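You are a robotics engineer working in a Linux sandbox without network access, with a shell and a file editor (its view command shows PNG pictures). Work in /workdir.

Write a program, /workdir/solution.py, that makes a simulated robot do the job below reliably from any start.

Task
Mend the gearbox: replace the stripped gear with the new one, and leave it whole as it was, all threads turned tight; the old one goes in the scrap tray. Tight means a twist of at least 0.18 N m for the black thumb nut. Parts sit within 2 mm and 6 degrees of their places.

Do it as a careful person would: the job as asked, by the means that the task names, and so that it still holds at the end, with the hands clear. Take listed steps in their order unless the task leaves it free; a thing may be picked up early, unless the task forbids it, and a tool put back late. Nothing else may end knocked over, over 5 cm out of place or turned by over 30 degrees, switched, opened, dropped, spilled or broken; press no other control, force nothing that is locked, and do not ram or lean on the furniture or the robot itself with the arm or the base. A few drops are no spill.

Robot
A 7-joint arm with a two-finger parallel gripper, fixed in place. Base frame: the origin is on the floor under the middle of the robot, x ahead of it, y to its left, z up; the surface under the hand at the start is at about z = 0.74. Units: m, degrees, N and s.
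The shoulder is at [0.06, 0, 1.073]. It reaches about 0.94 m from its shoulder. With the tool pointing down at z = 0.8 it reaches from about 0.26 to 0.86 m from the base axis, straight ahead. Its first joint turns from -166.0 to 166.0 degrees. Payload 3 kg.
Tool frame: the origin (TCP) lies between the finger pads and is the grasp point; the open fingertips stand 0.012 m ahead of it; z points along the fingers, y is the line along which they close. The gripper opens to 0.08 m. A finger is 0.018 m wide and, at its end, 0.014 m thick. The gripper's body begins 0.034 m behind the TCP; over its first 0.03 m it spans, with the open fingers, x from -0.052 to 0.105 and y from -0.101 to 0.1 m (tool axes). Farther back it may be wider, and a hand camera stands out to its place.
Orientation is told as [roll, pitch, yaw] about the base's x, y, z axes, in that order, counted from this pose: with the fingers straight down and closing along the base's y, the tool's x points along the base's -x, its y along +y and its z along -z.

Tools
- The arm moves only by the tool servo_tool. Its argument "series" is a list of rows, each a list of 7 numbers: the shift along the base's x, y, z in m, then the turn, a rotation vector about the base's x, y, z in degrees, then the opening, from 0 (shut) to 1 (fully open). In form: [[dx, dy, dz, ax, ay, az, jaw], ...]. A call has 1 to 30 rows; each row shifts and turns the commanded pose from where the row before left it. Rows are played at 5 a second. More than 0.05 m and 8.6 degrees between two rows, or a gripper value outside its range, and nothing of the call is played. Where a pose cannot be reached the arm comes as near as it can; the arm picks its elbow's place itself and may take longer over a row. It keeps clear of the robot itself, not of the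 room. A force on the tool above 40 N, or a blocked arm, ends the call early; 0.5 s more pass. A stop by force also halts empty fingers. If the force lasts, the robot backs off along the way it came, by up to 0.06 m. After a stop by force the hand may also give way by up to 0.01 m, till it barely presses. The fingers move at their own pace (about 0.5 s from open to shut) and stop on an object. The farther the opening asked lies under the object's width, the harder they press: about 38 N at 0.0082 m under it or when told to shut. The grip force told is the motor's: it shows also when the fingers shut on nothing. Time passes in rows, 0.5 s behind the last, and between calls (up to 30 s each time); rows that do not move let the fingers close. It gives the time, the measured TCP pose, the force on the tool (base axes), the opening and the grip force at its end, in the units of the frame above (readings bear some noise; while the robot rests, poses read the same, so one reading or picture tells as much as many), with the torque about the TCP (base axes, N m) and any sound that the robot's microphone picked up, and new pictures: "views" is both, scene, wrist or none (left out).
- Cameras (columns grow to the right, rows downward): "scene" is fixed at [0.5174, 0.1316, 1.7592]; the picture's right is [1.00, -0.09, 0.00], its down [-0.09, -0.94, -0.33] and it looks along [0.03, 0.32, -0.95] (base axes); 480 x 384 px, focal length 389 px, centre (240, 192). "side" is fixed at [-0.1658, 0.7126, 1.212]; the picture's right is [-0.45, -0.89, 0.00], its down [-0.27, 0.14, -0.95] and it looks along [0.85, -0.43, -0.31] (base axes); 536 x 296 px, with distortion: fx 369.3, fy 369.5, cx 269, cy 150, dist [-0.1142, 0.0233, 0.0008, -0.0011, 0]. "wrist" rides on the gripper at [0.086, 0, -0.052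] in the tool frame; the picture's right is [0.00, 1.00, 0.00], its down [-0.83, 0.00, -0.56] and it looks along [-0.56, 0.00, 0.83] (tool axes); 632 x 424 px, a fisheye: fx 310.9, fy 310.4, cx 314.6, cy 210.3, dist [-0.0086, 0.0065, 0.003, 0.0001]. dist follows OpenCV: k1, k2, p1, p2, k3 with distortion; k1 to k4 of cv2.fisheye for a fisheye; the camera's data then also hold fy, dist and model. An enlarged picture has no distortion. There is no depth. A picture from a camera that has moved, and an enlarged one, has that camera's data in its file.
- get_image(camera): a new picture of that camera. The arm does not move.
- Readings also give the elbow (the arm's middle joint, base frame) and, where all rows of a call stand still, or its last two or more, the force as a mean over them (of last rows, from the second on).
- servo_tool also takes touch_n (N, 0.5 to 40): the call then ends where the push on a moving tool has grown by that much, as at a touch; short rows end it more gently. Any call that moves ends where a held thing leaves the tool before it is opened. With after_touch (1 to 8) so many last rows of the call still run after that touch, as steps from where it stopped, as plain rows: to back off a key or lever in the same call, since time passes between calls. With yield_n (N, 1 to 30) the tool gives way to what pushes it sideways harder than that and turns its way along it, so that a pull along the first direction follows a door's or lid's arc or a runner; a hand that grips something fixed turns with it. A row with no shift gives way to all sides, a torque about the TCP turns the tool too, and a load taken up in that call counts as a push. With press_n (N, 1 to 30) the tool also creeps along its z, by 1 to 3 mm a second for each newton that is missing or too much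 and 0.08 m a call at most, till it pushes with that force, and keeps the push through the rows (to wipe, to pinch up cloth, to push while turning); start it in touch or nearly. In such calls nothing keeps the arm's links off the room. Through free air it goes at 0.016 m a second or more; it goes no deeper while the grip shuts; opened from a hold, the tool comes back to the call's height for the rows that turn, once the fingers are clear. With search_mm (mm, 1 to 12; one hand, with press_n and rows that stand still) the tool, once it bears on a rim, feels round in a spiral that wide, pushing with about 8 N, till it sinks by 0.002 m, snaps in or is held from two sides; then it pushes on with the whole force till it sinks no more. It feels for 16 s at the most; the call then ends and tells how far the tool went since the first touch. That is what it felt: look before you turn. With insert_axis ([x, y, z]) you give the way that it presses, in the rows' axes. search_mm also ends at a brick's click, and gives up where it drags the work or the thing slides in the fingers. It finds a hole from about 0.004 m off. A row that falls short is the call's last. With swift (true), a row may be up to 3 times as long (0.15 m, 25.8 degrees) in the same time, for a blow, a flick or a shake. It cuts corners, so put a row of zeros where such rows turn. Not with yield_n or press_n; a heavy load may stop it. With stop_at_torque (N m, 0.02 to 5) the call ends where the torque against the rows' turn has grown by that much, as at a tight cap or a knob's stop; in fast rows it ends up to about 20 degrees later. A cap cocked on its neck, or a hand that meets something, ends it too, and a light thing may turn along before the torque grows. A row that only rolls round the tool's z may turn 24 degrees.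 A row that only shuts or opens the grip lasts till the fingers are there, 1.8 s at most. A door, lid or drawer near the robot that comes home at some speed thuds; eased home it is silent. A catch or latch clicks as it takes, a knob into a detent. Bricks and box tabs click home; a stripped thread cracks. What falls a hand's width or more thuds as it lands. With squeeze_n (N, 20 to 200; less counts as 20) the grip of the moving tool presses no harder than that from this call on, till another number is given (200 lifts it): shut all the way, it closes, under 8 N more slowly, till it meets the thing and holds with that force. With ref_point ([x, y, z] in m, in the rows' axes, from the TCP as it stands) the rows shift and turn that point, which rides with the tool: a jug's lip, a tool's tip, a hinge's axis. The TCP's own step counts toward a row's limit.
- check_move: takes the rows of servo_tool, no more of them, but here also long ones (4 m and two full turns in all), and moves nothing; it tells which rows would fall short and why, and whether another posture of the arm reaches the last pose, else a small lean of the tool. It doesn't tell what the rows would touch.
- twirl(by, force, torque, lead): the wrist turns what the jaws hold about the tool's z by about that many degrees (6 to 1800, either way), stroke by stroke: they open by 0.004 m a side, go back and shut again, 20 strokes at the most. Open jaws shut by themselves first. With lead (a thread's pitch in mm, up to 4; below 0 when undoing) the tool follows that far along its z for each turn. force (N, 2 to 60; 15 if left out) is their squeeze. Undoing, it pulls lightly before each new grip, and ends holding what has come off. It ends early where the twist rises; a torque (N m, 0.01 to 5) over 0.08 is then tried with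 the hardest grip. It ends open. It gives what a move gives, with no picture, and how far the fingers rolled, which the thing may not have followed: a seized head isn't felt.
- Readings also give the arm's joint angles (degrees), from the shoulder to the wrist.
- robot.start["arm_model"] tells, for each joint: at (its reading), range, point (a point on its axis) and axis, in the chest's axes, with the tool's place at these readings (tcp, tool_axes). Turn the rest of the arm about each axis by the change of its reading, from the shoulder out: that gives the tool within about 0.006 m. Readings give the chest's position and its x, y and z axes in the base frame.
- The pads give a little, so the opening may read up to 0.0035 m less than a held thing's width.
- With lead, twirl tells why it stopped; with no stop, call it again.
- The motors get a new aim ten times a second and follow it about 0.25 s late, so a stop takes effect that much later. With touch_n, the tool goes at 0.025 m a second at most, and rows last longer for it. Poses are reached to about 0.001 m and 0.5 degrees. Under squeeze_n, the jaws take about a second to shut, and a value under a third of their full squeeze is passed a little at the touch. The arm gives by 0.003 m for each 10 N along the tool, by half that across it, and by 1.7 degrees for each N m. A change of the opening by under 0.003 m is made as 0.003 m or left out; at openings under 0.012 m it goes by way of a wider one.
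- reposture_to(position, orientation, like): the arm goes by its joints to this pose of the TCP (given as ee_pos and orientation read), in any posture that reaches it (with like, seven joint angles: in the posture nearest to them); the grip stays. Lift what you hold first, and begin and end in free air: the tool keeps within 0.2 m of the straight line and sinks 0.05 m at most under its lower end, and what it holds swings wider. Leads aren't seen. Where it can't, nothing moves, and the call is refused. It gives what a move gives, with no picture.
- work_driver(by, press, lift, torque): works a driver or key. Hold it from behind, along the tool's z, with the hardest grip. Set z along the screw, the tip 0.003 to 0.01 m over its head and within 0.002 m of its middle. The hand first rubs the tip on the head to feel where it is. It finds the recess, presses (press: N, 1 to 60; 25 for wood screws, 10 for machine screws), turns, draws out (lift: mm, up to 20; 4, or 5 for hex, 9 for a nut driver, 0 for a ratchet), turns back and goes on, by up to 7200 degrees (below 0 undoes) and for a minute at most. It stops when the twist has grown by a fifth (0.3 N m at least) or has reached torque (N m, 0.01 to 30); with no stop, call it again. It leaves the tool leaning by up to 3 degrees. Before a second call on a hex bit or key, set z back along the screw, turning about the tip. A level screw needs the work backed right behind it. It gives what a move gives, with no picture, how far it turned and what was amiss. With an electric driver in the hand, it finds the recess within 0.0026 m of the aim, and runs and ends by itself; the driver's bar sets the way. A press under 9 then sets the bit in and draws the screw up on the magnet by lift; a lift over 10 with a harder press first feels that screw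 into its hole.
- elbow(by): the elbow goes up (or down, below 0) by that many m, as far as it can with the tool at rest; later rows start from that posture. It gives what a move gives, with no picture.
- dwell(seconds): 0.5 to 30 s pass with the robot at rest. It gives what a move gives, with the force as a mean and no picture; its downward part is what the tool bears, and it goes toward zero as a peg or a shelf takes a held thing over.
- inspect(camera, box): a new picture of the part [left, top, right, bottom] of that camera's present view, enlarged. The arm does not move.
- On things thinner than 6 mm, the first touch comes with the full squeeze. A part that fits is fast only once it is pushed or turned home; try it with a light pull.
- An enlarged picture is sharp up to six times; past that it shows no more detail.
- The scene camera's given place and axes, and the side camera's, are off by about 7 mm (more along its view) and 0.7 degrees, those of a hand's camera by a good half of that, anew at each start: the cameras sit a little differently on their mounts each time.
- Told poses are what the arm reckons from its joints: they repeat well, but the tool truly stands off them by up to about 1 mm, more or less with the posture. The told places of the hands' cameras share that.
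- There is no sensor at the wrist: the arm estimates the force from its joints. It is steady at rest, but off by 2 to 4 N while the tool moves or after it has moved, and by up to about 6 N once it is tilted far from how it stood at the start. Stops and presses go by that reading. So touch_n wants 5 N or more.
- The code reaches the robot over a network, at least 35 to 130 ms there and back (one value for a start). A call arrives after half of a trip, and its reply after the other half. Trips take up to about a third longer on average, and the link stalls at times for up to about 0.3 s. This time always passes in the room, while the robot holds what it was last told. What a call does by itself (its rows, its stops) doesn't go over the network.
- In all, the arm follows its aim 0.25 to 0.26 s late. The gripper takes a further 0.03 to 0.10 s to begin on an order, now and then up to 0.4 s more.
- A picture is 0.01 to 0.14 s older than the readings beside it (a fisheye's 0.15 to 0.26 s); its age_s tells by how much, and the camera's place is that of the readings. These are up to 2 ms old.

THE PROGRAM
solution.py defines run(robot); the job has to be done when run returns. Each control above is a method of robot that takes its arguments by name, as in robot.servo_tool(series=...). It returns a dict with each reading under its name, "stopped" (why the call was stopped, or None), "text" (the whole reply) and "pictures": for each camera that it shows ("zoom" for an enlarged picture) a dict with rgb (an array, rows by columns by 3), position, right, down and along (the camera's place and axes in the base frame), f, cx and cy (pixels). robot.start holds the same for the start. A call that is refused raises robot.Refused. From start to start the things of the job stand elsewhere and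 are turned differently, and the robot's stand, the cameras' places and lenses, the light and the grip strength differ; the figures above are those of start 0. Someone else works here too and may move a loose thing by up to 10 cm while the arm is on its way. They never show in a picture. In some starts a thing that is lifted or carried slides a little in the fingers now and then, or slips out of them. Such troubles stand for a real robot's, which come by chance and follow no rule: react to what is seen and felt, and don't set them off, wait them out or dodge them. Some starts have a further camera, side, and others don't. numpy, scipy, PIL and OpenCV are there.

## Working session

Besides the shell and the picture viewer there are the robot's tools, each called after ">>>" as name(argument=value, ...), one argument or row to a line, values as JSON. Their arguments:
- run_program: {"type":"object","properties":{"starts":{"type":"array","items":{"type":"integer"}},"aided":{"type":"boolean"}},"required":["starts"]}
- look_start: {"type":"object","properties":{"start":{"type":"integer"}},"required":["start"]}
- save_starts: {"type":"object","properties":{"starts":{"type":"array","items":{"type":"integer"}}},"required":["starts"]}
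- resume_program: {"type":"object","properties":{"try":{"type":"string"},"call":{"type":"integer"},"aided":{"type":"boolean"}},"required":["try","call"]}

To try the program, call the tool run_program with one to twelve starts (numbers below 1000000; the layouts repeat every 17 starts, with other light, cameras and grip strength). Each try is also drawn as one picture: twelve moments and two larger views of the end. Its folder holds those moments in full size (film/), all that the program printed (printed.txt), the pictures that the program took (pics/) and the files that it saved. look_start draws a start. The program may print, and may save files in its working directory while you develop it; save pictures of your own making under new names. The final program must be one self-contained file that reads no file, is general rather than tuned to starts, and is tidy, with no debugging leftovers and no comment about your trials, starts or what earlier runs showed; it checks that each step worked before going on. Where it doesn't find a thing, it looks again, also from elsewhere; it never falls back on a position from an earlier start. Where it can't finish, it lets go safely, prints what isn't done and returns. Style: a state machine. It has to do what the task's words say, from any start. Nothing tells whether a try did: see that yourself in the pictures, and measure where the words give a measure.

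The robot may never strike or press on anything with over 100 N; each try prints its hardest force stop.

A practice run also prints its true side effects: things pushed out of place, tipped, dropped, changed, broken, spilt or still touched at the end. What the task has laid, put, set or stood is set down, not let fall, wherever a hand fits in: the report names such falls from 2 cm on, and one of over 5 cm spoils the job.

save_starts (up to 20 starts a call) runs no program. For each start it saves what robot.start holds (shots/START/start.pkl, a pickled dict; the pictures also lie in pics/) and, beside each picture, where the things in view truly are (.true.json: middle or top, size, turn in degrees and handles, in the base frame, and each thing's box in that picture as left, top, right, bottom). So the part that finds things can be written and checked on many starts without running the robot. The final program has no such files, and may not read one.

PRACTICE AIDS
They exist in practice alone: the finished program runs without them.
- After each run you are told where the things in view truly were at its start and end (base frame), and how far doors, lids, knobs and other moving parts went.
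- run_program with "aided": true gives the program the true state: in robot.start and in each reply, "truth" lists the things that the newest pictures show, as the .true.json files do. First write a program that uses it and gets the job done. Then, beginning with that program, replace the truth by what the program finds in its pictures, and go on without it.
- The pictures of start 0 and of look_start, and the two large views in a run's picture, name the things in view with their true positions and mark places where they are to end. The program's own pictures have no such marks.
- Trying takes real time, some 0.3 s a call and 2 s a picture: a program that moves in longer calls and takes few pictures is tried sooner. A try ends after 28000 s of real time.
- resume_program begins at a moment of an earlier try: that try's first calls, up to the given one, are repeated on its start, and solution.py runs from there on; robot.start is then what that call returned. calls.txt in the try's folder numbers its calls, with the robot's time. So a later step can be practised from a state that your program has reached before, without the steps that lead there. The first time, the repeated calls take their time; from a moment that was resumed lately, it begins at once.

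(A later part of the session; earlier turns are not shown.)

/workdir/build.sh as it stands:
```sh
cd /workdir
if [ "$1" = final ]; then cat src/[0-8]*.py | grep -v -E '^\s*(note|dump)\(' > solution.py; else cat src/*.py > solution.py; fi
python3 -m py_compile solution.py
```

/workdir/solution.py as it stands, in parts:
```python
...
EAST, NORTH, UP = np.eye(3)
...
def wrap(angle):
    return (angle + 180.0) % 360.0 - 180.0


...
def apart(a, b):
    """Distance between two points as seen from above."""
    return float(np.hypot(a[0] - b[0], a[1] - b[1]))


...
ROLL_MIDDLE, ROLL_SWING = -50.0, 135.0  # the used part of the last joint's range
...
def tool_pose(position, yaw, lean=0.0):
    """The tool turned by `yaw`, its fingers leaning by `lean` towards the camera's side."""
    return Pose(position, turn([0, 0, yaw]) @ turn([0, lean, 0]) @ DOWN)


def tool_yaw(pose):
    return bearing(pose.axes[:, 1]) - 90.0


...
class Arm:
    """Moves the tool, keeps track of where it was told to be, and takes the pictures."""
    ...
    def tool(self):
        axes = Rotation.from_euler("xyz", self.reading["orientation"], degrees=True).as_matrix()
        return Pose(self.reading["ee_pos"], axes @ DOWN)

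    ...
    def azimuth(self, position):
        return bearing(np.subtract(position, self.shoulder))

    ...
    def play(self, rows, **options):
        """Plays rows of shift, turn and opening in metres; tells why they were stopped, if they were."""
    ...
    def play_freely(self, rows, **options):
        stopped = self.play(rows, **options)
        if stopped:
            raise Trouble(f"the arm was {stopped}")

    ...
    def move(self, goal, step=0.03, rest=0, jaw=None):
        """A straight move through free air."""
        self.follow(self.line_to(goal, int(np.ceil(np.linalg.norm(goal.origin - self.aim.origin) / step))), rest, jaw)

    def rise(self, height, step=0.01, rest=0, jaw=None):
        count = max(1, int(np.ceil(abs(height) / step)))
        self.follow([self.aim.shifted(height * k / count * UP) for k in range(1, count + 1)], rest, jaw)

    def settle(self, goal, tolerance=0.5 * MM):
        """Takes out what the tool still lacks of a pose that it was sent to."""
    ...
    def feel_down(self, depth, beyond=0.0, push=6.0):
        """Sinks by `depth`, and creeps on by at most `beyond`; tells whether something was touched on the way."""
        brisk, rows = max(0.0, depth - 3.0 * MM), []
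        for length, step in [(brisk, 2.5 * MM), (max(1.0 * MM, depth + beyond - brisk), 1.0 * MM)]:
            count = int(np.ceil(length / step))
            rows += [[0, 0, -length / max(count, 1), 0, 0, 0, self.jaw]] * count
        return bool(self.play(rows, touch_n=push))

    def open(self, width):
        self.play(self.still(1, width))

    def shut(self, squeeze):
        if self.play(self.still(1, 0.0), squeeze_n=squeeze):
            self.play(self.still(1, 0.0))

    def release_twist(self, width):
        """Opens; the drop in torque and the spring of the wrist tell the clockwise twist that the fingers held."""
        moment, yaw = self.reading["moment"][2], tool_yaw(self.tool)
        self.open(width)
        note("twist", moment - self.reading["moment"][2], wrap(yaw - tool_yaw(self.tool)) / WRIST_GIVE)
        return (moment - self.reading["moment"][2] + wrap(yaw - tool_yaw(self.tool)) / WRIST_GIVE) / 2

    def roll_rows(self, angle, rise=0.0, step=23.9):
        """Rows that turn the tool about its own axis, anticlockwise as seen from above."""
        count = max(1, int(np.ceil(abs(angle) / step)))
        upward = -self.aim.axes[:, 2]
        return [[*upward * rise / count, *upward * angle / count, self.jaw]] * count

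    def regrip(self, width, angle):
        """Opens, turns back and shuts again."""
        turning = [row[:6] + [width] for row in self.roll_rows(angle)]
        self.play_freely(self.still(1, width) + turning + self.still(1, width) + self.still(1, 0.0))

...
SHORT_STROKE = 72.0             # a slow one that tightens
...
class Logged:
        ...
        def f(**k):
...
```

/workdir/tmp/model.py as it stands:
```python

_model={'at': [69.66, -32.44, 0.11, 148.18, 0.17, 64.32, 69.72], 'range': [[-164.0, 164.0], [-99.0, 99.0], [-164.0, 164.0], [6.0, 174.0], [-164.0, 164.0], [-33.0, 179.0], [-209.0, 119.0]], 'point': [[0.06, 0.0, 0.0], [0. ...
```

```bash
cd /workdir && ls tmp/*.py && ls runs | tail -n 8 && for f in tmp/exp4.py tmp/exp_head.py; do echo "== $f"; cat $f; done; grep -E "twist|VERIFY|grasp" runs/040_start2009/log.txt | head -20; grep -E "^[0-9]+ servo" runs/040_start2009/log.txt | cut -c1-190 | tail -n 16
```

```text
tmp/e1.py
tmp/e2.py
tmp/exp1.py
tmp/exp2.py
tmp/exp3.py
tmp/exp4.py
tmp/exp5.py
tmp/exp_head.py
tmp/lay.py
tmp/model.py
tmp/restore.py
tmp/t1.py
tmp/t10.py
tmp/t11.py
tmp/t12.py
tmp/t13.py
tmp/t14.py
tmp/t2.py
tmp/t20.py
tmp/t21.py
tmp/t22.py
tmp/t3.py
tmp/t30.py
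tmp/t31.py
tmp/t32.py
tmp/t33.py
tmp/t34.py
tmp/t35.py
tmp/t36.py
tmp/t37.py
tmp/t38.py
tmp/t4.py
tmp/t5.py
tmp/t6.py
tmp/t7.py
tmp/t8.py
tmp/t9.py
tmp/unused.py
tmp/verify.py
tmp/verify2.py
039_start2006
039_start2007
039_start2008
039_start2009
039_start2010
039_start2011
040_start2009
041_start2003
== tmp/exp4.py
def run(robot):
    robot = Logged(robot)
    st = dict(robot.start); st['arm_model'] = _model
    st['pictures'] = robot.get_image(camera='wrist')['pictures']; robot.start = st
    arm = Arm(robot); arm.jaw = 0.0
    c = np.array([0.69, -0.281, 0.8125])
    M = lambda: arm.reading['moment'][2]
    Y = lambda: arm.reading['orientation'][2]
    arm.regrip(0.0377, arm.roll + 30)
    arm.shut(200.0)
    for rep in range(2):
        arm.play(arm.roll_rows(60, step=4.0))
        print('undone', nut_yaw(robot, c))
        arm.open(0.0377); arm.shut(200.0)
        arm.play(arm.roll_rows(-20, step=4.0))
        for k in range(26):
            arm.play(arm.roll_rows(-2.5, step=1.25))
            m, y, w = M(), Y(), arm.opening
            arm.open(0.0377)
            print('end %.1f' % y, 'w %.1f' % (w * 1e3), 'dM %.2f' % (m - M()), 'spring %.2f' % ((y - Y()) / 1.7), nut_yaw(robot, c)[0])
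            arm.shut(200.0)
    arm.open(0.06); arm.rise(0.06)
== tmp/exp_head.py

def setup(robot):
    robot = Logged(robot)
    r = robot.servo_tool(series=[[0,0,0,0,0,0,1]], views='both')
    st = dict(r); st['arm_model'] = _model; robot.start = st
    return robot, Arm(robot)
def nuts(robot, arm):
    r = robot.get_image(camera='scene'); t = [t for t in r['truth'] if 'nut' in t['name']]
    r = robot.get_image(camera='wrist'); t += [t for t in r['truth'] if 'nut' in t['name']]
    return t
def nut_yaw(robot, c):
    for cam in ('wrist', 'scene'):
        r = robot.get_image(camera=cam)
        for t in r['truth']:
            if 'nut' in t['name'] and np.linalg.norm(np.array(t['centre'][:2]) - c[:2]) < 0.01:
                return t['yaw'], t['centre'][2]
def grip(arm, c, squeeze=38.0, roll=-150):
    pose = tool_pose(c + 0.05 * UP, arm.azimuth(c) - roll)
    arm.move(pose, rest=2, jaw=0.04); arm.settle(pose); arm.feel_down(0.05, push=8.0); arm.shut(squeeze)
   # twist 0.11 0.294
   # twist 0.23 0.294
   # twist 0.08 0.0
   # twist 0.1 0.353
19 servo {'n': 7} 779.2 [-0.0546, 0.6899, 0.8126] [-0.2, 0.4, 157.9] F [1.5, -1.4, 4.1] Mz 0.23 w 0.0248 22.8 j 102 -3 -60 e1.24 
20 servo {'n': 1} 780.3 [-0.0554, 0.6907, 0.8124] [-0.2, 0.4, 157.4] F [-0.6, 0.36, 1.13] Mz 0.0 w 0.0497 0.1 j 102 -3 -59 e1.23 
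21 servo {'n': 4} 781.7 [-0.0552, 0.6901, 0.8516] [-0.1, 0.4, 157.3] F [-1.2, -0.6, 0.8] Mz 0.05 w 0.0497 0.1 j 103 -5 -59 e1.25 
24 servo {'n': 7} 783.9 [0.0804, 0.6901, 0.8518] [-0.1, 0.2, -171.7] F [-0.98, -1.65, 0.15] Mz 0.03 w 0.0497 0.0 j 88 0 -100 e1.26 
27 servo {'n': 2} 785.0 [0.0809, 0.6902, 0.8529] [-0.1, 0.2, -171.7] F [-0.6, -1.7, -0.1] Mz -0.01 w 0.0497 0.0 j 88 0 -99 e1.26 
28 servo {'touch_n': 8.0, 'n': 19} 789.4 [0.0818, 0.6902, 0.8125] [-0.1, 0.2, -171.7] F [-1.5, -0.4, 1.4] Mz -0.02 w 0.0497 0.1 j 88 0 -99 e1.24 
29 servo {'squeeze_n': 20.0, 'n': 1} 791.4 [0.0818, 0.6902, 0.8125] [-0.1, 0.2, -171.7] F [-1.45, -0.47, 1.68] Mz 0.01 w 0.0252 20.3 j 88 0 -99 e1.24 
30 servo {'n': 7} 793.4 [0.0817, 0.6898, 0.8126] [0.2, 0.1, 146.3] F [0.3, -2.1, 2.4] Mz 0.07 w 0.0256 21.7 j 94 -7 -62 e1.24 
31 servo {'n': 1} 794.3 [0.0817, 0.6898, 0.8126] [0.2, 0.1, 146.3] F [-0.15, -0.31, 1.46] Mz -0.01 w 0.0504 0.1 j 94 -7 -62 e1.24 
32 servo {'n': 4} 795.7 [0.0816, 0.6899, 0.8527] [0.2, 0.1, 146.3] F [-0.9, -0.2, 0.5] Mz 0.06 w 0.0504 0.0 j 94 -7 -62 e1.26 
35 servo {'n': 8} 798.1 [0.0807, 0.6902, 0.8524] [-0.2, 0.4, -171.6] F [-0.68, 0.16, 1.39] Mz 0.0 w 0.0504 0.1 j 88 0 -99 e1.26 
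38 servo {'touch_n': 8.0, 'n': 19} 802.6 [0.0811, 0.6904, 0.8123] [-0.1, 0.4, -171.7] F [-0.9, -0.2, 1.4] Mz 0.01 w 0.0504 0.2 j 89 -1 -100 e1.24 
39 servo {'squeeze_n': 24.0, 'n': 1} 804.4 [0.0812, 0.6903, 0.8124] [-0.1, 0.4, -171.7] F [-0.49, -0.11, 1.5] Mz 0.05 w 0.0248 24.0 j 89 -1 -100 e1.24 
40 servo {'n': 7} 806.4 [0.0808, 0.6902, 0.8124] [0.0, 0.3, 146.7] F [-0.4, -0.3, 1.5] Mz 0.16 w 0.0252 23.9 j 96 -9 -63 e1.24 
41 servo {'n': 1} 807.4 [0.0808, 0.6902, 0.8124] [0.0, 0.3, 146.1] F [-0.49, -0.15, 0.92] Mz 0.06 w 0.0504 0.1 j 96 -9 -63 e1.24 
42 servo {'n': 4} 808.8 [0.0807, 0.6898, 0.8517] [0.0, 0.3, 146.1] F [-0.6, 0.1, 1.1] Mz -0.16 w 0.0504 0.1 j 96 -9 -62 e1.26 
```

```bash
cd /workdir && cat > tmp/exp6.py <<'EOF'

def nut_yaw(robot, c):
    for cam in ('wrist', 'scene'):
        for t in robot.get_image(camera=cam).get('truth') or []:
            if 'nut' in t['name'] and apart(t['centre'], c) < 0.01:
                return t['yaw']
def run(robot):
    robot = Logged(robot)
    st = dict(robot.start); st['arm_model'] = _model
    st['pictures'] = robot.get_image(camera='wrist')['pictures']; robot.start = st
    arm = Arm(robot)
    M = lambda: arm.reading['moment'][2]
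    Y = lambda: tool_yaw(arm.tool)
    for c in CENTRES:
        c = np.array(c); grip = c + 0.0075 * UP
        pose = tool_pose(grip + 0.04 * UP, arm.azimuth(c) + 60.0)
        arm.move(pose, rest=2, jaw=0.0377); arm.settle(pose)
        print('job left it at', nut_yaw(robot, c))
        arm.feel_down(0.04, push=8.0)
        arm.shut(200.0); print('full grip', arm.reading['grasp_force'])
        arm.play(arm.roll_rows(56, step=4.0))
        print('undone', nut_yaw(robot, c))
        arm.open(0.0377); arm.shut(200.0)
        arm.play(arm.roll_rows(-12, step=4.0))
        for k in range(16):
            arm.play(arm.roll_rows(-3.5, step=1.25))
            m, y = M(), Y()
            arm.open(0.0377)
            print('dM %.2f' % (m - M()), 'spring %.2f' % (wrap(y - Y()) / 1.7), nut_yaw(robot, c))
            arm.shut(200.0)
        arm.open(0.05); arm.rise(0.05)
CENTRES = [[0.081, 0.69, 0.805]]
EOF
sh build.sh && cat tmp/model.py tmp/exp6.py >> solution.py && python3 -m py_compile solution.py && echo ok
```

```text
ok
```

>>> resume_program(
  try="039_start2009",
  call=317,
  aided=true,
)

```text
start 2009: the program ran to its end; ended at 825 s after 77 calls; force stops 0; side effects: none; picture: runs/042_start2009/film.png
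truly, at the start (base frame, m): new gear middle [0.247, 0.642, 0.75], turned -57.0 degrees; double gear middle [0.008, 0.69, 0.774], turned 0.0 degrees; input pinion middle [-0.026, 0.69, 0.774], turned 0.0 degrees; gearbox top plate middle [0.013, 0.69, 0.794], turned 0.0 degrees; black thumb nut middle [-0.055, 0.69, 0.805], turned 0.0 degrees; black thumb nut middle [0.081, 0.69, 0.805], turned 0.0 degrees; stripped gear middle [0.043, 0.69, 0.77], turned 0.0 degrees; scrap tray top [0.198, 0.76, 0.744], turned 0.0 degrees
truly, at the end (base frame, m): new gear middle [0.043, 0.69, 0.77], turned -67.0 degrees; double gear middle [0.008, 0.69, 0.774], turned 0.0 degrees; input pinion middle [-0.026, 0.69, 0.774], turned 0.0 degrees; gearbox top plate middle [0.012, 0.69, 0.794], turned 0.0 degrees; black thumb nut middle [-0.055, 0.69, 0.805], turned 116.0 degrees; black thumb nut middle [0.081, 0.69, 0.805], turned 150.0 degrees; stripped gear middle [0.199, 0.756, 0.754], turned -66.0 degrees; scrap tray top [0.198, 0.76, 0.744], turned 0.0 degrees; scrap tray middle [0.198, 0.76, 0.751], turned 0.0 degrees; gearbox leaflet middle [0.106, 0.942, 0.873], turned 7.0 degrees; canopy hoop middle [-0.171, 0.845, 0.763], turned 0.0 degrees; canopy hoop middle [-0.215, 0.845, 0.763], turned 0.0 degrees; mudguard middle [-0.302, 0.685, 0.756], turned 0.0 degrees; long side board middle [-0.297, 0.629, 0.761], turned 0.0 degrees; mudguard middle [-0.302, 0.743, 0.756], turned 0.0 degrees; long side board middle [-0.297, 0.585, 0.761], turned 0.0 degrees
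job left it at 150.0
full grip 42.0
undone -155.0
dM 0.01 spring 0.00 -170.0
dM 0.01 spring 0.00 -174.0
dM 0.03 spring 0.00 -177.0
dM -0.03 spring 0.00 179.0
dM 0.02 spring 0.00 176.0
dM 0.02 spring 0.00 173.0
dM -0.04 spring 0.00 169.0
dM -0.01 spring 0.00 166.0
dM -0.04 spring 0.00 162.0
dM 0.01 spring 0.00 159.0
dM 0.12 spring 0.06 156.0
dM 0.28 spring 0.29 153.0
dM 0.11 spring 0.35 151.0
dM 0.08 spring 0.06 151.0
dM 0.00 spring 0.06 151.0
dM 0.23 spring 0.29 150.0
```

```bash
cd /workdir && ls -d runs/034* && cat runs/034*/printed.txt | head -60; grep -E "^[0-9]+ servo" runs/042_start2009/log.txt | cut -c1-170 | tail -n 28
```

```text
runs/034_start1016
undone (139.0, 0.805)
end 43.6 w 24.4 dM -0.05 spring 0.06 116.0
end 41.0 w 24.4 dM 0.04 spring 0.00 114.0
end 38.5 w 24.4 dM 0.03 spring 0.00 112.0
end 36.1 w 24.4 dM -0.01 spring 0.00 109.0
end 33.8 w 24.4 dM 0.02 spring 0.29 107.0
end 30.9 w 24.4 dM -0.04 spring 0.00 105.0
end 28.4 w 24.4 dM -0.01 spring 0.00 102.0
end 26.2 w 24.4 dM 0.07 spring 0.29 100.0
end 23.6 w 24.4 dM 0.03 spring 0.00 98.0
end 21.0 w 24.4 dM 0.02 spring 0.06 95.0
end 18.6 w 24.4 dM 0.09 spring 0.06 93.0
end 16.2 w 24.4 dM 0.13 spring 0.00 90.0
end 13.7 w 24.4 dM 0.10 spring 0.00 88.0
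end 11.4 w 24.4 dM 0.02 spring 0.35 86.0
end 8.6 w 24.4 dM 0.19 spring 0.06 84.0
end 6.4 w 24.4 dM 0.21 spring 0.29 82.0
end 4.0 w 24.4 dM 0.30 spring 0.35 80.0
end 1.6 w 24.4 dM 0.43 spring 0.29 78.0
end -1.1 w 24.4 dM 0.31 spring 0.29 76.0
end -3.2 w 24.4 dM 0.35 spring 0.59 74.0
end -5.7 w 24.4 dM 0.24 spring 0.47 73.0
end -8.2 w 24.4 dM 0.29 spring 0.65 71.0
end -10.8 w 24.4 dM 0.50 spring 0.29 69.0
end -13.1 w 24.8 dM 0.35 spring 0.53 69.0
end -15.8 w 24.8 dM 0.38 spring 0.35 69.0
end -18.3 w 25.2 dM 0.35 spring 0.35 69.0
undone (114.0, 0.805)
end 18.6 w 24.4 dM 0.05 spring 0.00 92.0
end 16.3 w 24.4 dM 0.10 spring 0.29 90.0
end 13.8 w 24.4 dM 0.08 spring 0.06 88.0
end 11.2 w 24.4 dM 0.21 spring 0.00 86.0
end 8.9 w 24.4 dM 0.24 spring 0.35 83.0
end 6.4 w 24.4 dM 0.24 spring 0.35 81.0
end 3.9 w 24.4 dM 0.25 spring 0.29 80.0
end 1.6 w 24.4 dM 0.10 spring 0.35 78.0
end -1.0 w 24.4 dM 0.16 spring 0.35 76.0
end -3.5 w 24.4 dM 0.30 spring 0.29 74.0
end -5.8 w 24.4 dM 0.48 spring 0.35 72.0
end -8.3 w 24.4 dM 0.48 spring 0.35 70.0
end -10.8 w 24.4 dM 0.38 spring 0.35 69.0
end -13.3 w 24.4 dM 0.42 spring 0.35 67.0
end -16.0 w 24.8 dM 0.50 spring 0.35 67.0
end -18.4 w 24.8 dM 0.42 spring 0.29 66.0
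end -20.9 w 25.2 dM 0.35 spring 0.35 66.0
end -23.2 w 25.2 dM 0.24 spring 0.35 66.0
end -26.2 w 25.2 dM 0.16 spring 0.12 66.0
end -28.5 w 24.8 dM 0.23 spring 0.35 66.0
end -31.2 w 24.8 dM 0.22 spring 0.29 66.0
end -34.1 w 24.4 dM -0.06 spring 0.00 66.0
end -36.2 w 24.4 dM 0.22 spring 0.29 66.0
end -38.3 w 24.4 dM 0.36 spring 0.35 66.0
end -40.9 w 24.4 dM 0.31 spring 0.35 66.0
end -43.0 w 24.4 dM 0.26 spring 0.65 66.0
41 servo {'n': 1} 794.8 [0.081, 0.69, 0.8129] [0.1, 0.2, 164.2] F [-0.54, -1.01, 0.28] Mz 0.05 w 0.0382 0.0 j 88 0 -75 e1.24 
43 servo {'squeeze_n': 200.0, 'n': 1} 795.9 [0.0811, 0.69, 0.8128] [0.1, 0.2, 164.2] F [-0.63, -1.07, 0.63] Mz 0.09 w 0.0248 41.9 j 88 0 -75 e1.24 
44 servo {'n': 3} 797.0 [0.0811, 0.69, 0.8128] [0.1, 0.2, 160.6] F [-0.4, -1.2, 0.6] Mz -0.07 w 0.0248 42.0 j 88 0 -72 e1.24 
45 servo {'n': 1} 798.0 [0.0811, 0.69, 0.8128] [0.1, 0.2, 160.6] F [-0.58, -0.7, 0.44] Mz -0.03 w 0.0382 0.0 j 88 0 -72 e1.24 
47 servo {'squeeze_n': 200.0, 'n': 1} 799.3 [0.0811, 0.69, 0.8128] [0.1, 0.2, 160.6] F [-0.62, -0.71, 0.59] Mz 0.04 w 0.0248 42.0 j 88 0 -72 e1.24 
48 servo {'n': 3} 800.5 [0.0811, 0.69, 0.8128] [0.1, 0.1, 157.2] F [-1.7, -1.9, 0.6] Mz 0.04 w 0.0248 42.1 j 89 0 -69 e1.24 
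49 servo {'n': 1} 801.5 [0.0811, 0.69, 0.8129] [0.1, 0.1, 157.2] F [-1.16, -0.88, 0.39] Mz 0.03 w 0.0382 0.1 j 89 0 -69 e1.24 
51 servo {'squeeze_n': 200.0, 'n': 1} 802.5 [0.0811, 0.69, 0.8128] [0.1, 0.2, 157.2] F [-1.06, -0.98, 0.68] Mz 0.03 w 0.0248 41.6 j 89 0 -69 e1.24 
52 servo {'n': 3} 803.7 [0.0811, 0.69, 0.8128] [0.1, 0.1, 153.6] F [-0.4, 0.9, 0.7] Mz 0.17 w 0.0248 41.9 j 89 -1 -66 e1.24 
53 servo {'n': 1} 804.7 [0.0811, 0.69, 0.8128] [0.1, 0.1, 153.5] F [-0.55, -1.22, 0.63] Mz 0.05 w 0.0382 0.0 j 89 -1 -66 e1.24 
55 servo {'squeeze_n': 200.0, 'n': 1} 805.8 [0.0811, 0.69, 0.8128] [0.1, 0.1, 153.5] F [-0.49, -1.21, 0.76] Mz -0.04 w 0.0248 41.8 j 89 -1 -66 e1.24 
56 servo {'n': 3} 806.9 [0.0811, 0.69, 0.8128] [0.1, 0.1, 150.3] F [0.7, -2.4, 1.0] Mz 0.32 w 0.0248 41.9 j 90 -2 -63 e1.24 
57 servo {'n': 1} 808.0 [0.081, 0.69, 0.8129] [0.1, 0.1, 149.8] F [0.33, -0.33, 0.0] Mz 0.04 w 0.0382 0.0 j 90 -2 -62 e1.24 
59 servo {'squeeze_n': 200.0, 'n': 1} 809.0 [0.081, 0.69, 0.8128] [0.1, 0.1, 149.7] F [0.19, -0.26, 0.12] Mz -0.08 w 0.0248 42.5 j 90 -2 -62 e1.24 
60 servo {'n': 3} 810.2 [0.081, 0.69, 0.8128] [0.1, 0.1, 147.0] F [0.0, 1.9, 0.1] Mz 0.15 w 0.0248 42.2 j 90 -2 -60 e1.24 
61 servo {'n': 1} 811.0 [0.081, 0.69, 0.8129] [0.1, 0.1, 146.4] F [-0.18, -0.25, 0.19] Mz 0.04 w 0.0382 0.1 j 90 -2 -59 e1.24 
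63 servo {'squeeze_n': 200.0, 'n': 1} 812.4 [0.081, 0.69, 0.8129] [0.1, 0.1, 146.4] F [-0.09, -0.34, 0.31] Mz -0.04 w 0.0248 42.5 j 90 -2 -59 e1.24 
64 servo {'n': 3} 813.6 [0.0812, 0.6898, 0.8129] [0.1, 0.1, 143.2] F [-0.7, 0.2, 0.9] Mz 0.06 w 0.0248 41.7 j 90 -3 -56 e1.24 
65 servo {'n': 1} 814.4 [0.0813, 0.6899, 0.8129] [0.0, 0.1, 143.1] F [-0.65, 0.03, 0.84] Mz -0.02 w 0.0378 0.1 j 90 -3 -56 e1.24 
67 servo {'squeeze_n': 200.0, 'n': 1} 815.5 [0.0812, 0.6898, 0.8129] [0.0, 0.1, 143.0] F [-0.77, 0.02, 1.09] Mz -0.09 w 0.0248 42.0 j 91 -3 -56 e1.24 
68 servo {'n': 3} 816.6 [0.0812, 0.6898, 0.8128] [0.0, 0.1, 139.4] F [-1.1, -0.3, 1.5] Mz 0.1 w 0.0245 42.1 j 91 -3 -53 e1.24 
69 servo {'n': 1} 817.6 [0.0811, 0.6898, 0.8129] [0.0, 0.1, 139.3] F [-1.07, 0.34, 1.54] Mz 0.1 w 0.0374 0.1 j 91 -3 -53 e1.24 
71 servo {'squeeze_n': 200.0, 'n': 1} 818.7 [0.0811, 0.6898, 0.8129] [0.0, 0.1, 139.3] F [-1.12, 0.25, 1.78] Mz 0.12 w 0.0245 42.0 j 91 -3 -53 e1.24 
72 servo {'n': 3} 819.9 [0.0809, 0.69, 0.8129] [0.0, 0.1, 136.4] F [-0.9, 0.7, 1.6] Mz 0.12 w 0.0245 41.8 j 91 -4 -50 e1.24 
73 servo {'n': 1} 820.9 [0.0809, 0.69, 0.8129] [0.0, 0.1, 135.9] F [-1.18, 0.85, 1.68] Mz -0.11 w 0.0374 0.1 j 92 -4 -50 e1.24 
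75 servo {'squeeze_n': 200.0, 'n': 1} 821.9 [0.0809, 0.69, 0.8129] [0.0, 0.1, 135.9] F [-1.27, 0.9, 1.95] Mz 0.01 w 0.0245 42.1 j 92 -4 -50 e1.24 
76 servo {'n': 1} 822.9 [0.0809, 0.6901, 0.8129] [-0.1, 0.1, 135.8] F [-1.24, 0.89, 1.81] Mz -0.09 w 0.0504 0.0 j 92 -4 -50 e1.24 
77 servo {'n': 5} 824.5 [0.0811, 0.6897, 0.8632] [-0.1, 0.1, 135.8] F [-0.9, 0.3, 1.1] Mz 0.05 w 0.0504 0.0 j 93 -5 -50 e1.27 
```

```bash
cd /workdir && python3 - <<'EOF'
s=open('tmp/exp6.py').read()
a=s.index("        arm.shut(200.0); print('full grip'"); b=s.index("        arm.open(0.05); arm.rise(0.05)")
s=s[:a]+'''        arm.shut(200.0); print('full grip', arm.reading['grasp_force'])
        def stepping(n, size):
            for k in range(n):
                arm.play(arm.roll_rows(-size, step=1.25))
                m, y, w = M(), Y(), arm.opening
                arm.open(0.0377)
                print('w %.1f' % (w * 1e3), 'dM %.2f' % (m - M()), 'spring %.2f' % (wrap(y - Y()) / 1.7), nut_yaw(robot, c))
                arm.shut(200.0)
        stepping(16, 3.0)
        arm.play(arm.roll_rows(60, step=4.0))
        print('undone', nut_yaw(robot, c))
        arm.open(0.0377); arm.shut(200.0)
        stepping(30, 2.5)
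'''+s[b:]
open('tmp/exp6.py','w').write(s)
EOF
sh build.sh && cat tmp/model.py tmp/exp6.py >> solution.py && python3 -m py_compile solution.py && echo ok
```

```text
ok
```

>>> resume_program(
  try="039_start2009",
  call=317,
  aided=true,
)

```text
start 2009: the program ran to its end; ended at 916 s after 196 calls; force stops 0; side effects: none; picture: runs/043_start2009/film.png
truly, at the start (base frame, m): new gear middle [0.247, 0.642, 0.75], turned -57.0 degrees; double gear middle [0.008, 0.69, 0.774], turned 0.0 degrees; input pinion middle [-0.026, 0.69, 0.774], turned 0.0 degrees; gearbox top plate middle [0.013, 0.69, 0.794], turned 0.0 degrees; black thumb nut middle [-0.055, 0.69, 0.805], turned 0.0 degrees; black thumb nut middle [0.081, 0.69, 0.805], turned 0.0 degrees; stripped gear middle [0.043, 0.69, 0.77], turned 0.0 degrees; scrap tray top [0.198, 0.76, 0.744], turned 0.0 degrees
truly, at the end (base frame, m): new gear middle [0.043, 0.69, 0.77], turned -67.0 degrees; double gear middle [0.008, 0.69, 0.774], turned 0.0 degrees; input pinion middle [-0.026, 0.69, 0.774], turned 0.0 degrees; gearbox top plate middle [0.012, 0.69, 0.794], turned 0.0 degrees; black thumb nut middle [-0.055, 0.69, 0.805], turned 116.0 degrees; black thumb nut middle [0.081, 0.69, 0.805], turned 134.0 degrees; stripped gear middle [0.199, 0.756, 0.754], turned -66.0 degrees; scrap tray top [0.198, 0.76, 0.744], turned 0.0 degrees; scrap tray middle [0.198, 0.76, 0.751], turned 0.0 degrees; gearbox leaflet middle [0.106, 0.942, 0.873], turned 7.0 degrees; canopy hoop middle [-0.171, 0.845, 0.763], turned 0.0 degrees; canopy hoop middle [-0.215, 0.845, 0.763], turned 0.0 degrees; mudguard middle [-0.302, 0.685, 0.756], turned 0.0 degrees; long side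 board middle [-0.297, 0.629, 0.761], turned 0.0 degrees; mudguard middle [-0.302, 0.743, 0.756], turned 0.0 degrees; long side board middle [-0.297, 0.585, 0.761], turned 0.0 degrees
job left it at 150.0
full grip 42.0
w 24.8 dM 0.17 spring 0.35 149.0
w 24.8 dM 0.16 spring 0.00 149.0
w 24.5 dM 0.09 spring 0.06 149.0
w 24.5 dM 0.16 spring 0.06 149.0
w 24.5 dM 0.29 spring 0.35 148.0
w 24.5 dM 0.26 spring 0.35 146.0
w 24.5 dM 0.32 spring 0.35 144.0
w 24.5 dM 0.46 spring 0.35 142.0
w 24.5 dM 0.48 spring 0.35 139.0
w 24.5 dM 0.40 spring 0.53 137.0
w 24.5 dM 0.52 spring 0.53 135.0
w 24.8 dM 0.54 spring 0.65 134.0
w 24.8 dM 0.40 spring 0.65 134.0
w 24.8 dM 0.30 spring 0.35 134.0
w 24.8 dM 0.23 spring 0.06 134.0
w 24.8 dM 0.12 spring 0.06 134.0
undone 173.0
w 24.5 dM 0.02 spring 0.00 170.0
w 24.5 dM 0.05 spring -0.00 168.0
w 24.5 dM 0.02 spring 0.00 166.0
w 24.5 dM 0.04 spring 0.29 163.0
w 24.5 dM 0.04 spring 0.06 161.0
w 24.5 dM 0.05 spring 0.00 159.0
w 24.5 dM 0.09 spring 0.41 157.0
w 24.5 dM 0.09 spring 0.35 155.0
w 24.5 dM 0.19 spring 0.06 153.0
w 24.5 dM 0.18 spring 0.29 151.0
w 24.5 dM 0.13 spring 0.29 149.0
w 24.5 dM 0.31 spring 0.29 147.0
w 24.5 dM 0.33 spring 0.35 145.0
w 24.5 dM 0.19 spring 0.35 143.0
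w 24.5 dM 0.41 spring 0.35 141.0
w 24.5 dM 0.23 spring 0.65 139.0
w 24.5 dM 0.30 spring 0.35 137.0
w 24.5 dM 0.52 spring 0.59 135.0
w 24.8 dM 0.34 spring 0.29 135.0
w 24.8 dM 0.44 spring 0.71 135.0
w 24.8 dM 0.20 spring 0.35 135.0
w 24.8 dM 0.31 spring 0.29 135.0
w 24.8 dM 0.16 spring 0.35 135.0
w 24.8 dM 0.21 spring 0.29 134.0
w 24.8 dM 0.08 spring 0.35 134.0
w 24.8 dM 0.14 spring 0.18 134.0
w 24.5 dM 0.08 spring 0.06 134.0
w 24.5 dM 0.08 spring 0.35 134.0
w 24.5 dM 0.29 spring 0.35 134.0
w 24.5 dM 0.42 spring 0.65 134.0
```

```bash
cd /workdir
awk 'NR>=205' runs/039_start2009/calls.txt | awk '{printf "%s %.1f %s; ", $1, $2-p, substr($4,1,3); p=$2}'
```

```text
205 483.2 ser; 206 0.1 ins; 207 5.4 ser; 208 0.0 ins; 209 4.5 ser; 210 1.2 ser; 211 3.6 ser; 212 1.2 ser; 213 1.9 ser; 214 3.7 ser; 215 0.1 ins; 216 1.1 ser; 217 1.0 ser; 218 1.0 ser; 219 1.8 ser; 220 1.0 ser; 221 1.3 ser; 222 1.2 ser; 223 0.1 ins; 224 3.6 ser; 225 3.2 ser; 226 3.3 ser; 227 1.2 ser; 228 2.6 ser; 229 4.8 ser; 230 2.8 ser; 231 4.4 ser; 232 2.6 ser; 233 4.8 ser; 234 2.6 ser; 235 4.5 ser; 236 2.5 ser; 237 4.7 ser; 238 2.5 ser; 239 4.5 ser; 240 2.6 ser; 241 5.2 ser; 242 2.5 ser; 243 5.8 ser; 244 2.6 ser; 245 3.8 ser; 246 2.9 ser; 247 1.0 ser; 248 2.5 ser; 249 2.9 ser; 250 1.0 ser; 251 2.4 ser; 252 3.0 ser; 253 0.8 ser; 254 2.6 ser; 255 3.0 ser; 256 1.0 ser; 257 2.4 ser; 258 3.0 ser; 259 0.9 ser; 260 1.4 ser; 261 1.2 ser; 262 0.1 ins; 263 5.6 ser; 264 0.1 ins; 265 4.5 ser; 266 1.1 ser; 267 3.6 ser; 268 1.2 ser; 269 2.0 ser; 270 3.5 ser; 271 0.1 ins; 272 1.1 ser; 273 1.2 ser; 274 1.0 ser; 275 1.9 ser; 276 1.0 ser; 277 1.4 ser; 278 1.2 ser; 279 0.1 ins; 280 3.2 ser; 281 3.4 ser; 282 3.4 ser; 283 1.2 ser; 284 2.5 ser; 285 4.2 ser; 286 2.6 ser; 287 3.8 ser; 288 2.6 ser; 289 4.0 ser; 290 2.6 ser; 291 4.0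 ser; 292 2.6 ser; 293 4.0 ser; 294 2.6 ser; 295 4.2 ser; 296 2.5 ser; 297 4.2 ser; 298 2.7 ser; 299 4.0 ser; 300 2.6 ser; 301 4.1 ser; 302 3.0 ser; 303 0.8 ser; 304 2.4 ser; 305 3.0 ser; 306 0.9 ser; 307 2.5 ser; 308 3.1 ser; 309 0.9 ser; 310 2.8 ser; 311 3.0 ser; 312 1.0 ser; 313 1.4 ser; 314 1.1 ser; 315 0.1 ins; 316 1.8 ser; 317 2.1 rep; 
```

```bash
cd /workdir && cat > tmp/exp7.py <<'EOF'

def nut_yaw(robot, c):
    for cam in ('wrist', 'scene'):
        for t in robot.get_image(camera=cam).get('truth') or []:
            if 'nut' in t['name'] and apart(t['centre'], c) < 0.01:
                return t['yaw']
def run(robot):
    robot = Logged(robot)
    st = dict(robot.start); st['arm_model'] = _model
    st['pictures'] = robot.get_image(camera='wrist')['pictures']; robot.start = st
    arm = Arm(robot); arm.jaw = 0.0
    c = arm.tool.origin.copy(); W = 0.0375
    print('at', c, 'nut', nut_yaw(robot, c))
    for k in range(9):
        start = ROLL_MIDDLE - SHORT_STROKE + 13.0 * k % 36.0
        arm.regrip(W, arm.roll - start)
        a = nut_yaw(robot, c); g = arm.reading['grasp_force']; w0 = arm.opening
        arm.play_freely(arm.roll_rows(-SHORT_STROKE, 0.0, step=6.0))
        b = nut_yaw(robot, c); w = arm.opening; f = arm.force; y = tool_yaw(arm.tool); g2 = arm.reading['grasp_force']
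        t = arm.release_twist(W)
        print('regrip', a, 'g', g, 'w0 %.1f' % (w0 * 1e3), '| stroke', b, 'w %.1f' % (w * 1e3), 'g', g2, 'tool %.0f' % y, np.round(f, 1), '| twist %.2f' % t, nut_yaw(robot, c), np.round(arm.tool.origin, 4))
    arm.rise(0.05)
EOF
sh build.sh && cat tmp/model.py tmp/exp7.py >> solution.py && python3 -m py_compile solution.py && echo ok
```

```text
ok
```

>>> resume_program(
  try="039_start2009",
  call=244,
  aided=true,
)

```text
start 2009: the program ran to its end; ended at 653 s after 57 calls; force stops 0; side effects: none; picture: runs/044_start2009/film.png
truly, at the start (base frame, m): new gear middle [0.247, 0.642, 0.75], turned -57.0 degrees; double gear middle [0.008, 0.69, 0.774], turned 0.0 degrees; input pinion middle [-0.026, 0.69, 0.774], turned 0.0 degrees; gearbox top plate middle [0.013, 0.69, 0.794], turned 0.0 degrees; black thumb nut middle [-0.055, 0.69, 0.805], turned 0.0 degrees; black thumb nut middle [0.081, 0.69, 0.805], turned 0.0 degrees; stripped gear middle [0.043, 0.69, 0.77], turned 0.0 degrees; scrap tray top [0.198, 0.76, 0.744], turned 0.0 degrees
truly, at the end (base frame, m): new gear middle [0.043, 0.69, 0.77], turned -67.0 degrees; double gear middle [0.008, 0.69, 0.774], turned 0.0 degrees; input pinion middle [-0.026, 0.69, 0.774], turned 0.0 degrees; gearbox top plate middle [0.012, 0.69, 0.794], turned 0.0 degrees; black thumb nut middle [-0.095, 0.56, 0.747], turned 141.0 degrees; black thumb nut middle [0.081, 0.69, 0.805], turned 148.0 degrees; stripped gear middle [0.199, 0.756, 0.754], turned -66.0 degrees; scrap tray top [0.198, 0.76, 0.744], turned 0.0 degrees; scrap tray middle [0.198, 0.76, 0.751], turned 0.0 degrees; gearbox leaflet middle [0.106, 0.942, 0.873], turned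 7.0 degrees; canopy hoop middle [-0.171, 0.845, 0.763], turned 0.0 degrees; canopy hoop middle [-0.215, 0.845, 0.763], turned 0.0 degrees; mudguard middle [-0.302, 0.685, 0.756], turned 0.0 degrees; long side board middle [-0.297, 0.629, 0.761], turned 0.0 degrees; mudguard middle [-0.302, 0.743, 0.756], turned 0.0 degrees; long side board middle [-0.297, 0.585, 0.761], turned 0.0 degrees
at [0.0804 0.69   0.8137] nut 160.0
regrip 160.0 g 33.2 w0 24.8 | stroke 152.0 w 24.5 g 32.5 tool -222 [-2.3 -3.9  2.6] | twist 0.07 152.0 [0.081 0.69  0.813]
regrip 152.0 g 33.1 w0 24.5 | stroke 151.0 w 25.2 g 34.8 tool -234 [-0.8 -1.5 -0.1] | twist 0.32 151.0 [0.081  0.6906 0.8129]
regrip 151.0 g 32.9 w0 25.2 | stroke 150.0 w 24.8 g 32.4 tool -248 [-0.4 -0.3  1.3] | twist 0.03 150.0 [0.0809 0.6905 0.8127]
regrip 150.0 g 32.8 w0 25.2 | stroke 150.0 w 24.5 g 31.2 tool -224 [-3.4 -1.1  0.6] | twist 0.32 150.0 [0.0812 0.6908 0.8128]
regrip 150.0 g 32.2 w0 24.5 | stroke 150.0 w 25.2 g 35.4 tool -238 [-3.4 -3.   1.5] | twist 0.13 150.0 [0.0813 0.6903 0.8128]
regrip 150.0 g 33.0 w0 25.2 | stroke 149.0 w 24.8 g 31.2 tool -251 [-1.9 -2.3  1. ] | twist -0.04 149.0 [0.0814 0.6906 0.8127]
regrip 149.0 g 33.2 w0 24.8 | stroke 149.0 w 24.8 g 31.6 tool -227 [-2.  -2.   2.8] | twist 0.31 149.0 [0.0809 0.6913 0.8126]
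regrip 149.0 g 33.1 w0 24.5 | stroke 148.0 w 25.2 g 35.4 tool -241 [-1.7 -2.7  0.7] | twist 0.19 148.0 [0.0812 0.6905 0.8128]
regrip 148.0 g 33.3 w0 25.2 | stroke 148.0 w 24.5 g 31.2 tool -254 [-0.9 -0.1  0.8] | twist -0.02 148.0 [0.0808 0.6903 0.8127]
```

```bash
cd /workdir
cat > tmp/exp8.py <<'EOF'

def nut_yaw(robot, c):
    for cam in ('wrist', 'scene'):
        for t in robot.get_image(camera=cam).get('truth') or []:
            if 'nut' in t['name'] and apart(t['centre'], c) < 0.01:
                return t['yaw']
def run(robot):
    robot = Logged(robot)
    st = dict(robot.start); st['arm_model'] = _model
    st['pictures'] = robot.get_image(camera='wrist')['pictures']; robot.start = st
    arm = Arm(robot); arm.jaw = 0.0
    c = arm.tool.origin.copy(); W = 0.0375
    print('at', c, 'nut', nut_yaw(robot, c))
    for squeeze, stroke, step, n in TESTS:
        arm.regrip(W, arm.roll + 30.0); arm.shut(200.0)
        arm.play_freely(arm.roll_rows(60.0, 0.0, step=4.0))
        print('TEST', squeeze, stroke, step, 'undone to', nut_yaw(robot, c), 'full', arm.reading['grasp_force'])
        arm.open(W); arm.shut(squeeze)
        arm.play_freely(arm.roll_rows(-30.0, 0.0, step=4.0))
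        out = []
        for k in range(n):
            if stroke > 20: arm.regrip(W, arm.roll - (ROLL_MIDDLE - stroke + 13.0 * k % 36.0))
            else: arm.shut(squeeze)
            g = arm.reading['grasp_force']
            arm.play_freely(arm.roll_rows(-stroke, 0.0, step=step))
            heard = [l for l in arm.reading['text'].split('\n') if 'sound' in l or 'crack' in l or 'heard' in l]
            t = arm.release_twist(W)
            out.append('%.0f(%.2f)%s' % (nut_yaw(robot, c), t, heard or ''))
        print('   g', g, ' '.join(out))
    arm.rise(0.05)
TESTS = [(200.0, 72.0, 6.0, 4), (36.0, 45.0, 1.5, 4), (200.0, 45.0, 1.5, 4), (36.0, 4.0, 1.34, 16), (200.0, 6.0, 2.0, 14), (200.0, 12.0, 2.0, 8)]
EOF
sh build.sh && cat tmp/model.py tmp/exp8.py >> solution.py && python3 -m py_compile solution.py && echo ok
for d in runs/026_* runs/027_*; do echo -n "$(basename $d):$(grep -m1 "squeeze_n': 45" $d/log.txt | sed -E 's/.* w [0-9.]+ ([0-9.]+) .*/\1/') "; done
```

```text
ok
026_start1000:40.8 026_start1001:38.0 026_start1002:42.9 026_start1003:30.8 026_start1004:32.2 026_start1005:34.6 026_start1006:38.9 026_start1007:39.9 026_start1008:40.5 026_start1009:33.5 026_start1010:35.1 026_start1011:33.7 027_start1011:33.8 027_start1012:43.9 027_start1013:37.0 027_start1014:31.4 027_start1015:34.9 027_start1016:43.1 027_start1017:42.4 027_start1018:34.0 027_start1019:37.8 027_start1020:34.5 027_start1021:38.0 027_start1028:40.0 
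```

>>> resume_program(
  try="039_start2009",
  call=244,
  aided=true,
)

```text
start 2009: the program ran to its end; ended at 894 s after 245 calls; force stops 0; side effects: none; picture: runs/045_start2009/film.png
truly, at the start (base frame, m): new gear middle [0.247, 0.642, 0.75], turned -57.0 degrees; double gear middle [0.008, 0.69, 0.774], turned 0.0 degrees; input pinion middle [-0.026, 0.69, 0.774], turned 0.0 degrees; gearbox top plate middle [0.013, 0.69, 0.794], turned 0.0 degrees; black thumb nut middle [-0.055, 0.69, 0.805], turned 0.0 degrees; black thumb nut middle [0.081, 0.69, 0.805], turned 0.0 degrees; stripped gear middle [0.043, 0.69, 0.77], turned 0.0 degrees; scrap tray top [0.198, 0.76, 0.744], turned 0.0 degrees
truly, at the end (base frame, m): new gear middle [0.043, 0.69, 0.77], turned -67.0 degrees; double gear middle [0.008, 0.69, 0.774], turned 0.0 degrees; input pinion middle [-0.026, 0.69, 0.774], turned 0.0 degrees; gearbox top plate middle [0.012, 0.69, 0.794], turned 0.0 degrees; black thumb nut middle [-0.095, 0.56, 0.747], turned 141.0 degrees; black thumb nut middle [0.081, 0.69, 0.805], turned 145.0 degrees; stripped gear middle [0.199, 0.756, 0.754], turned -66.0 degrees; scrap tray top [0.198, 0.76, 0.744], turned 0.0 degrees; scrap tray middle [0.198, 0.76, 0.751], turned 0.0 degrees; gearbox leaflet middle [0.106, 0.942, 0.873], turned 7.0 degrees; canopy hoop middle [-0.171, 0.845, 0.763], turned 0.0 degrees; canopy hoop middle [-0.215, 0.845, 0.763], turned 0.0 degrees; mudguard middle [-0.302, 0.685, 0.756], turned 0.0 degrees; long side board middle [-0.297, 0.629, 0.761], turned 0.0 degrees; mudguard middle [-0.302, 0.743, 0.756], turned 0.0 degrees; long side board middle [-0.297, 0.585, 0.761], turned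 0.0 degrees
at [0.0804 0.69   0.8137] nut 160.0
TEST 200.0 72.0 6.0 undone to -140.0 full 41.9
   g 41.9 146(0.08) 146(0.61) 145(0.26) 144(0.08)
TEST 36.0 45.0 1.5 undone to -170.0 full 42.8
   g 33.5 152(0.23) 151(0.33) 150(0.01) 150(0.21)
TEST 200.0 45.0 1.5 undone to -169.0 full 39.6
   g 41.7 147(0.22) 145(0.57) 144(0.33) 143(0.05)
TEST 36.0 4.0 1.34 undone to -171.0 full 42.0
   g 33.5 160(0.32) 158(0.47) 155(0.38) 152(0.39) 152(0.29) 151(0.22) 151(0.26) 151(0.01) 151(0.02) 151(0.07) 151(0.32) 151(0.31) 151(0.22) 151(0.32) 150(0.20) 150(0.08)
TEST 200.0 6.0 2.0 undone to -169.0 full 39.5
   g 41.9 158(0.33) 154(0.33) 149(0.39) 147(0.39) 147(0.30) 147(0.25) 147(0.03) 146(0.34) 146(0.46) 145(0.32) 145(0.30) 145(0.23) 145(0.27) 145(0.61)
TEST 200.0 12.0 2.0 undone to -170.0 full 41.8
   g 42.1 154(0.26) 147(0.37) 147(0.16) 147(0.27) 145(0.30) 145(0.05) 145(0.63) 145(0.14)
```

```bash
cd /workdir
cat > tmp/exp9.py <<'EOF'

def nut_yaw(robot, c):
    for cam in ('wrist', 'scene'):
        for t in robot.get_image(camera=cam).get('truth') or []:
            if 'nut' in t['name'] and apart(t['centre'], c) < 0.01:
                return t['yaw']
def run(robot):
    robot = Logged(robot)
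    st = dict(robot.start); st['arm_model'] = _model
    st['pictures'] = robot.get_image(camera='wrist')['pictures']; robot.start = st
    arm = Arm(robot); W = 0.0375
    def at(c):
        pose = tool_pose(np.array(c) + 0.0475 * UP, arm.azimuth(c) + 20.0)
        arm.move(pose, rest=2, jaw=W); arm.settle(pose); arm.feel_down(0.04, push=8.0); arm.shut(200.0)
    def undo(name, by):
        c = NUTS[name]; at(c); a = nut_yaw(robot, c)
        arm.play_freely(arm.roll_rows(by, step=4.0)); arm.open(W)
        print('undo', name, a, '->', nut_yaw(robot, c)); arm.rise(0.04)
    def curve(name, back=50.0, n=18):
        c = NUTS[name]; at(c); a = nut_yaw(robot, c)
        arm.play_freely(arm.roll_rows(back, step=4.0)); arm.open(W)
        out = []
        for k in range(n):
            arm.shut(200.0)
            arm.play_freely(arm.roll_rows(-3.5, step=1.75))
            t = arm.release_twist(W)
            out.append('%.0f(%.2f)' % (nut_yaw(robot, c), t))
        print('curve', name, 'was', a, ':', ' '.join(out)); arm.rise(0.04)
    undo('L', 90.0)
    curve('R', 40.0)
    curve('L', -40.0, 20)
    curve('R', 40.0)
    curve('L', 40.0)
NUTS = dict(L=[-0.055, 0.69, 0.805], R=[0.081, 0.69, 0.805])
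EOF
sh build.sh && cat tmp/model.py tmp/exp9.py >> solution.py && python3 -m py_compile solution.py && echo ok
```

```text
ok
```

>>> resume_program(
  try="039_start2009",
  call=317,
  aided=true,
)

```text
start 2009: the program ran to its end; ended at 1049 s after 334 calls; force stops 0; side effects: none; picture: runs/046_start2009/film.png
truly, at the start (base frame, m): new gear middle [0.247, 0.642, 0.75], turned -57.0 degrees; double gear middle [0.008, 0.69, 0.774], turned 0.0 degrees; input pinion middle [-0.026, 0.69, 0.774], turned 0.0 degrees; gearbox top plate middle [0.013, 0.69, 0.794], turned 0.0 degrees; black thumb nut middle [-0.055, 0.69, 0.805], turned 0.0 degrees; black thumb nut middle [0.081, 0.69, 0.805], turned 0.0 degrees; stripped gear middle [0.043, 0.69, 0.77], turned 0.0 degrees; scrap tray top [0.198, 0.76, 0.744], turned 0.0 degrees
truly, at the end (base frame, m): new gear middle [0.043, 0.69, 0.77], turned -67.0 degrees; double gear middle [0.008, 0.69, 0.774], turned 0.0 degrees; input pinion middle [-0.026, 0.69, 0.774], turned 0.0 degrees; gearbox top plate middle [0.012, 0.69, 0.794], turned 0.0 degrees; black thumb nut middle [-0.055, 0.69, 0.805], turned 111.0 degrees; black thumb nut middle [0.081, 0.69, 0.805], turned 133.0 degrees; stripped gear middle [0.199, 0.756, 0.754], turned -66.0 degrees; scrap tray top [0.198, 0.76, 0.744], turned 0.0 degrees; canopy hoop middle [-0.171, 0.845, 0.763], turned 0.0 degrees; canopy hoop middle [-0.215, 0.845, 0.763], turned 0.0 degrees; mudguard middle [-0.302, 0.685, 0.756], turned 0.0 degrees; long side board middle [-0.297, 0.629, 0.761], turned 0.0 degrees; mudguard middle [-0.302, 0.743, 0.756], turned 0.0 degrees; long side board middle [-0.297, 0.585, 0.761], turned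 0.0 degrees; scrap tray middle [0.198, 0.76, 0.751], turned 0.0 degrees; gearbox leaflet middle [0.106, 0.942, 0.873], turned 7.0 degrees
undo L 116.0 -> -167.0
curve R was 150.0 : -174(0.00) -177(0.02) 180(0.01) 176(0.06) 173(-0.05) 169(0.10) 166(-0.01) 163(0.03) 159(0.09) 156(-0.00) 153(0.25) 151(0.25) 148(0.04) 145(0.39) 143(0.27) 140(0.29) 137(0.45) 135(0.50)
curve L was -167.0 : 150(-0.00) 146(0.03) 143(0.08) 140(-0.01) 136(0.03) 133(0.26) 130(0.19) 127(0.28) 124(0.33) 122(0.36) 119(0.35) 116(0.56) 114(0.48) 112(0.46) 112(0.49) 112(0.28) 112(0.34) 112(0.26) 112(0.04) 112(0.13)
curve R was 135.0 : 158(0.21) 155(0.09) 152(0.23) 149(0.23) 147(0.34) 144(0.34) 141(0.32) 139(0.45) 136(0.49) 134(0.58) 134(0.33) 134(0.35) 134(0.29) 134(0.19) 133(0.23) 133(0.02) 133(0.32) 133(0.40)
curve L was 112.0 : 139(0.08) 136(0.09) 133(0.23) 130(0.29) 127(0.16) 124(0.28) 122(0.47) 119(0.42) 117(0.44) 114(0.27) 112(0.56) 112(0.35) 112(0.35) 112(0.14) 111(0.26) 111(0.04) 111(0.06) 111(0.29)
```

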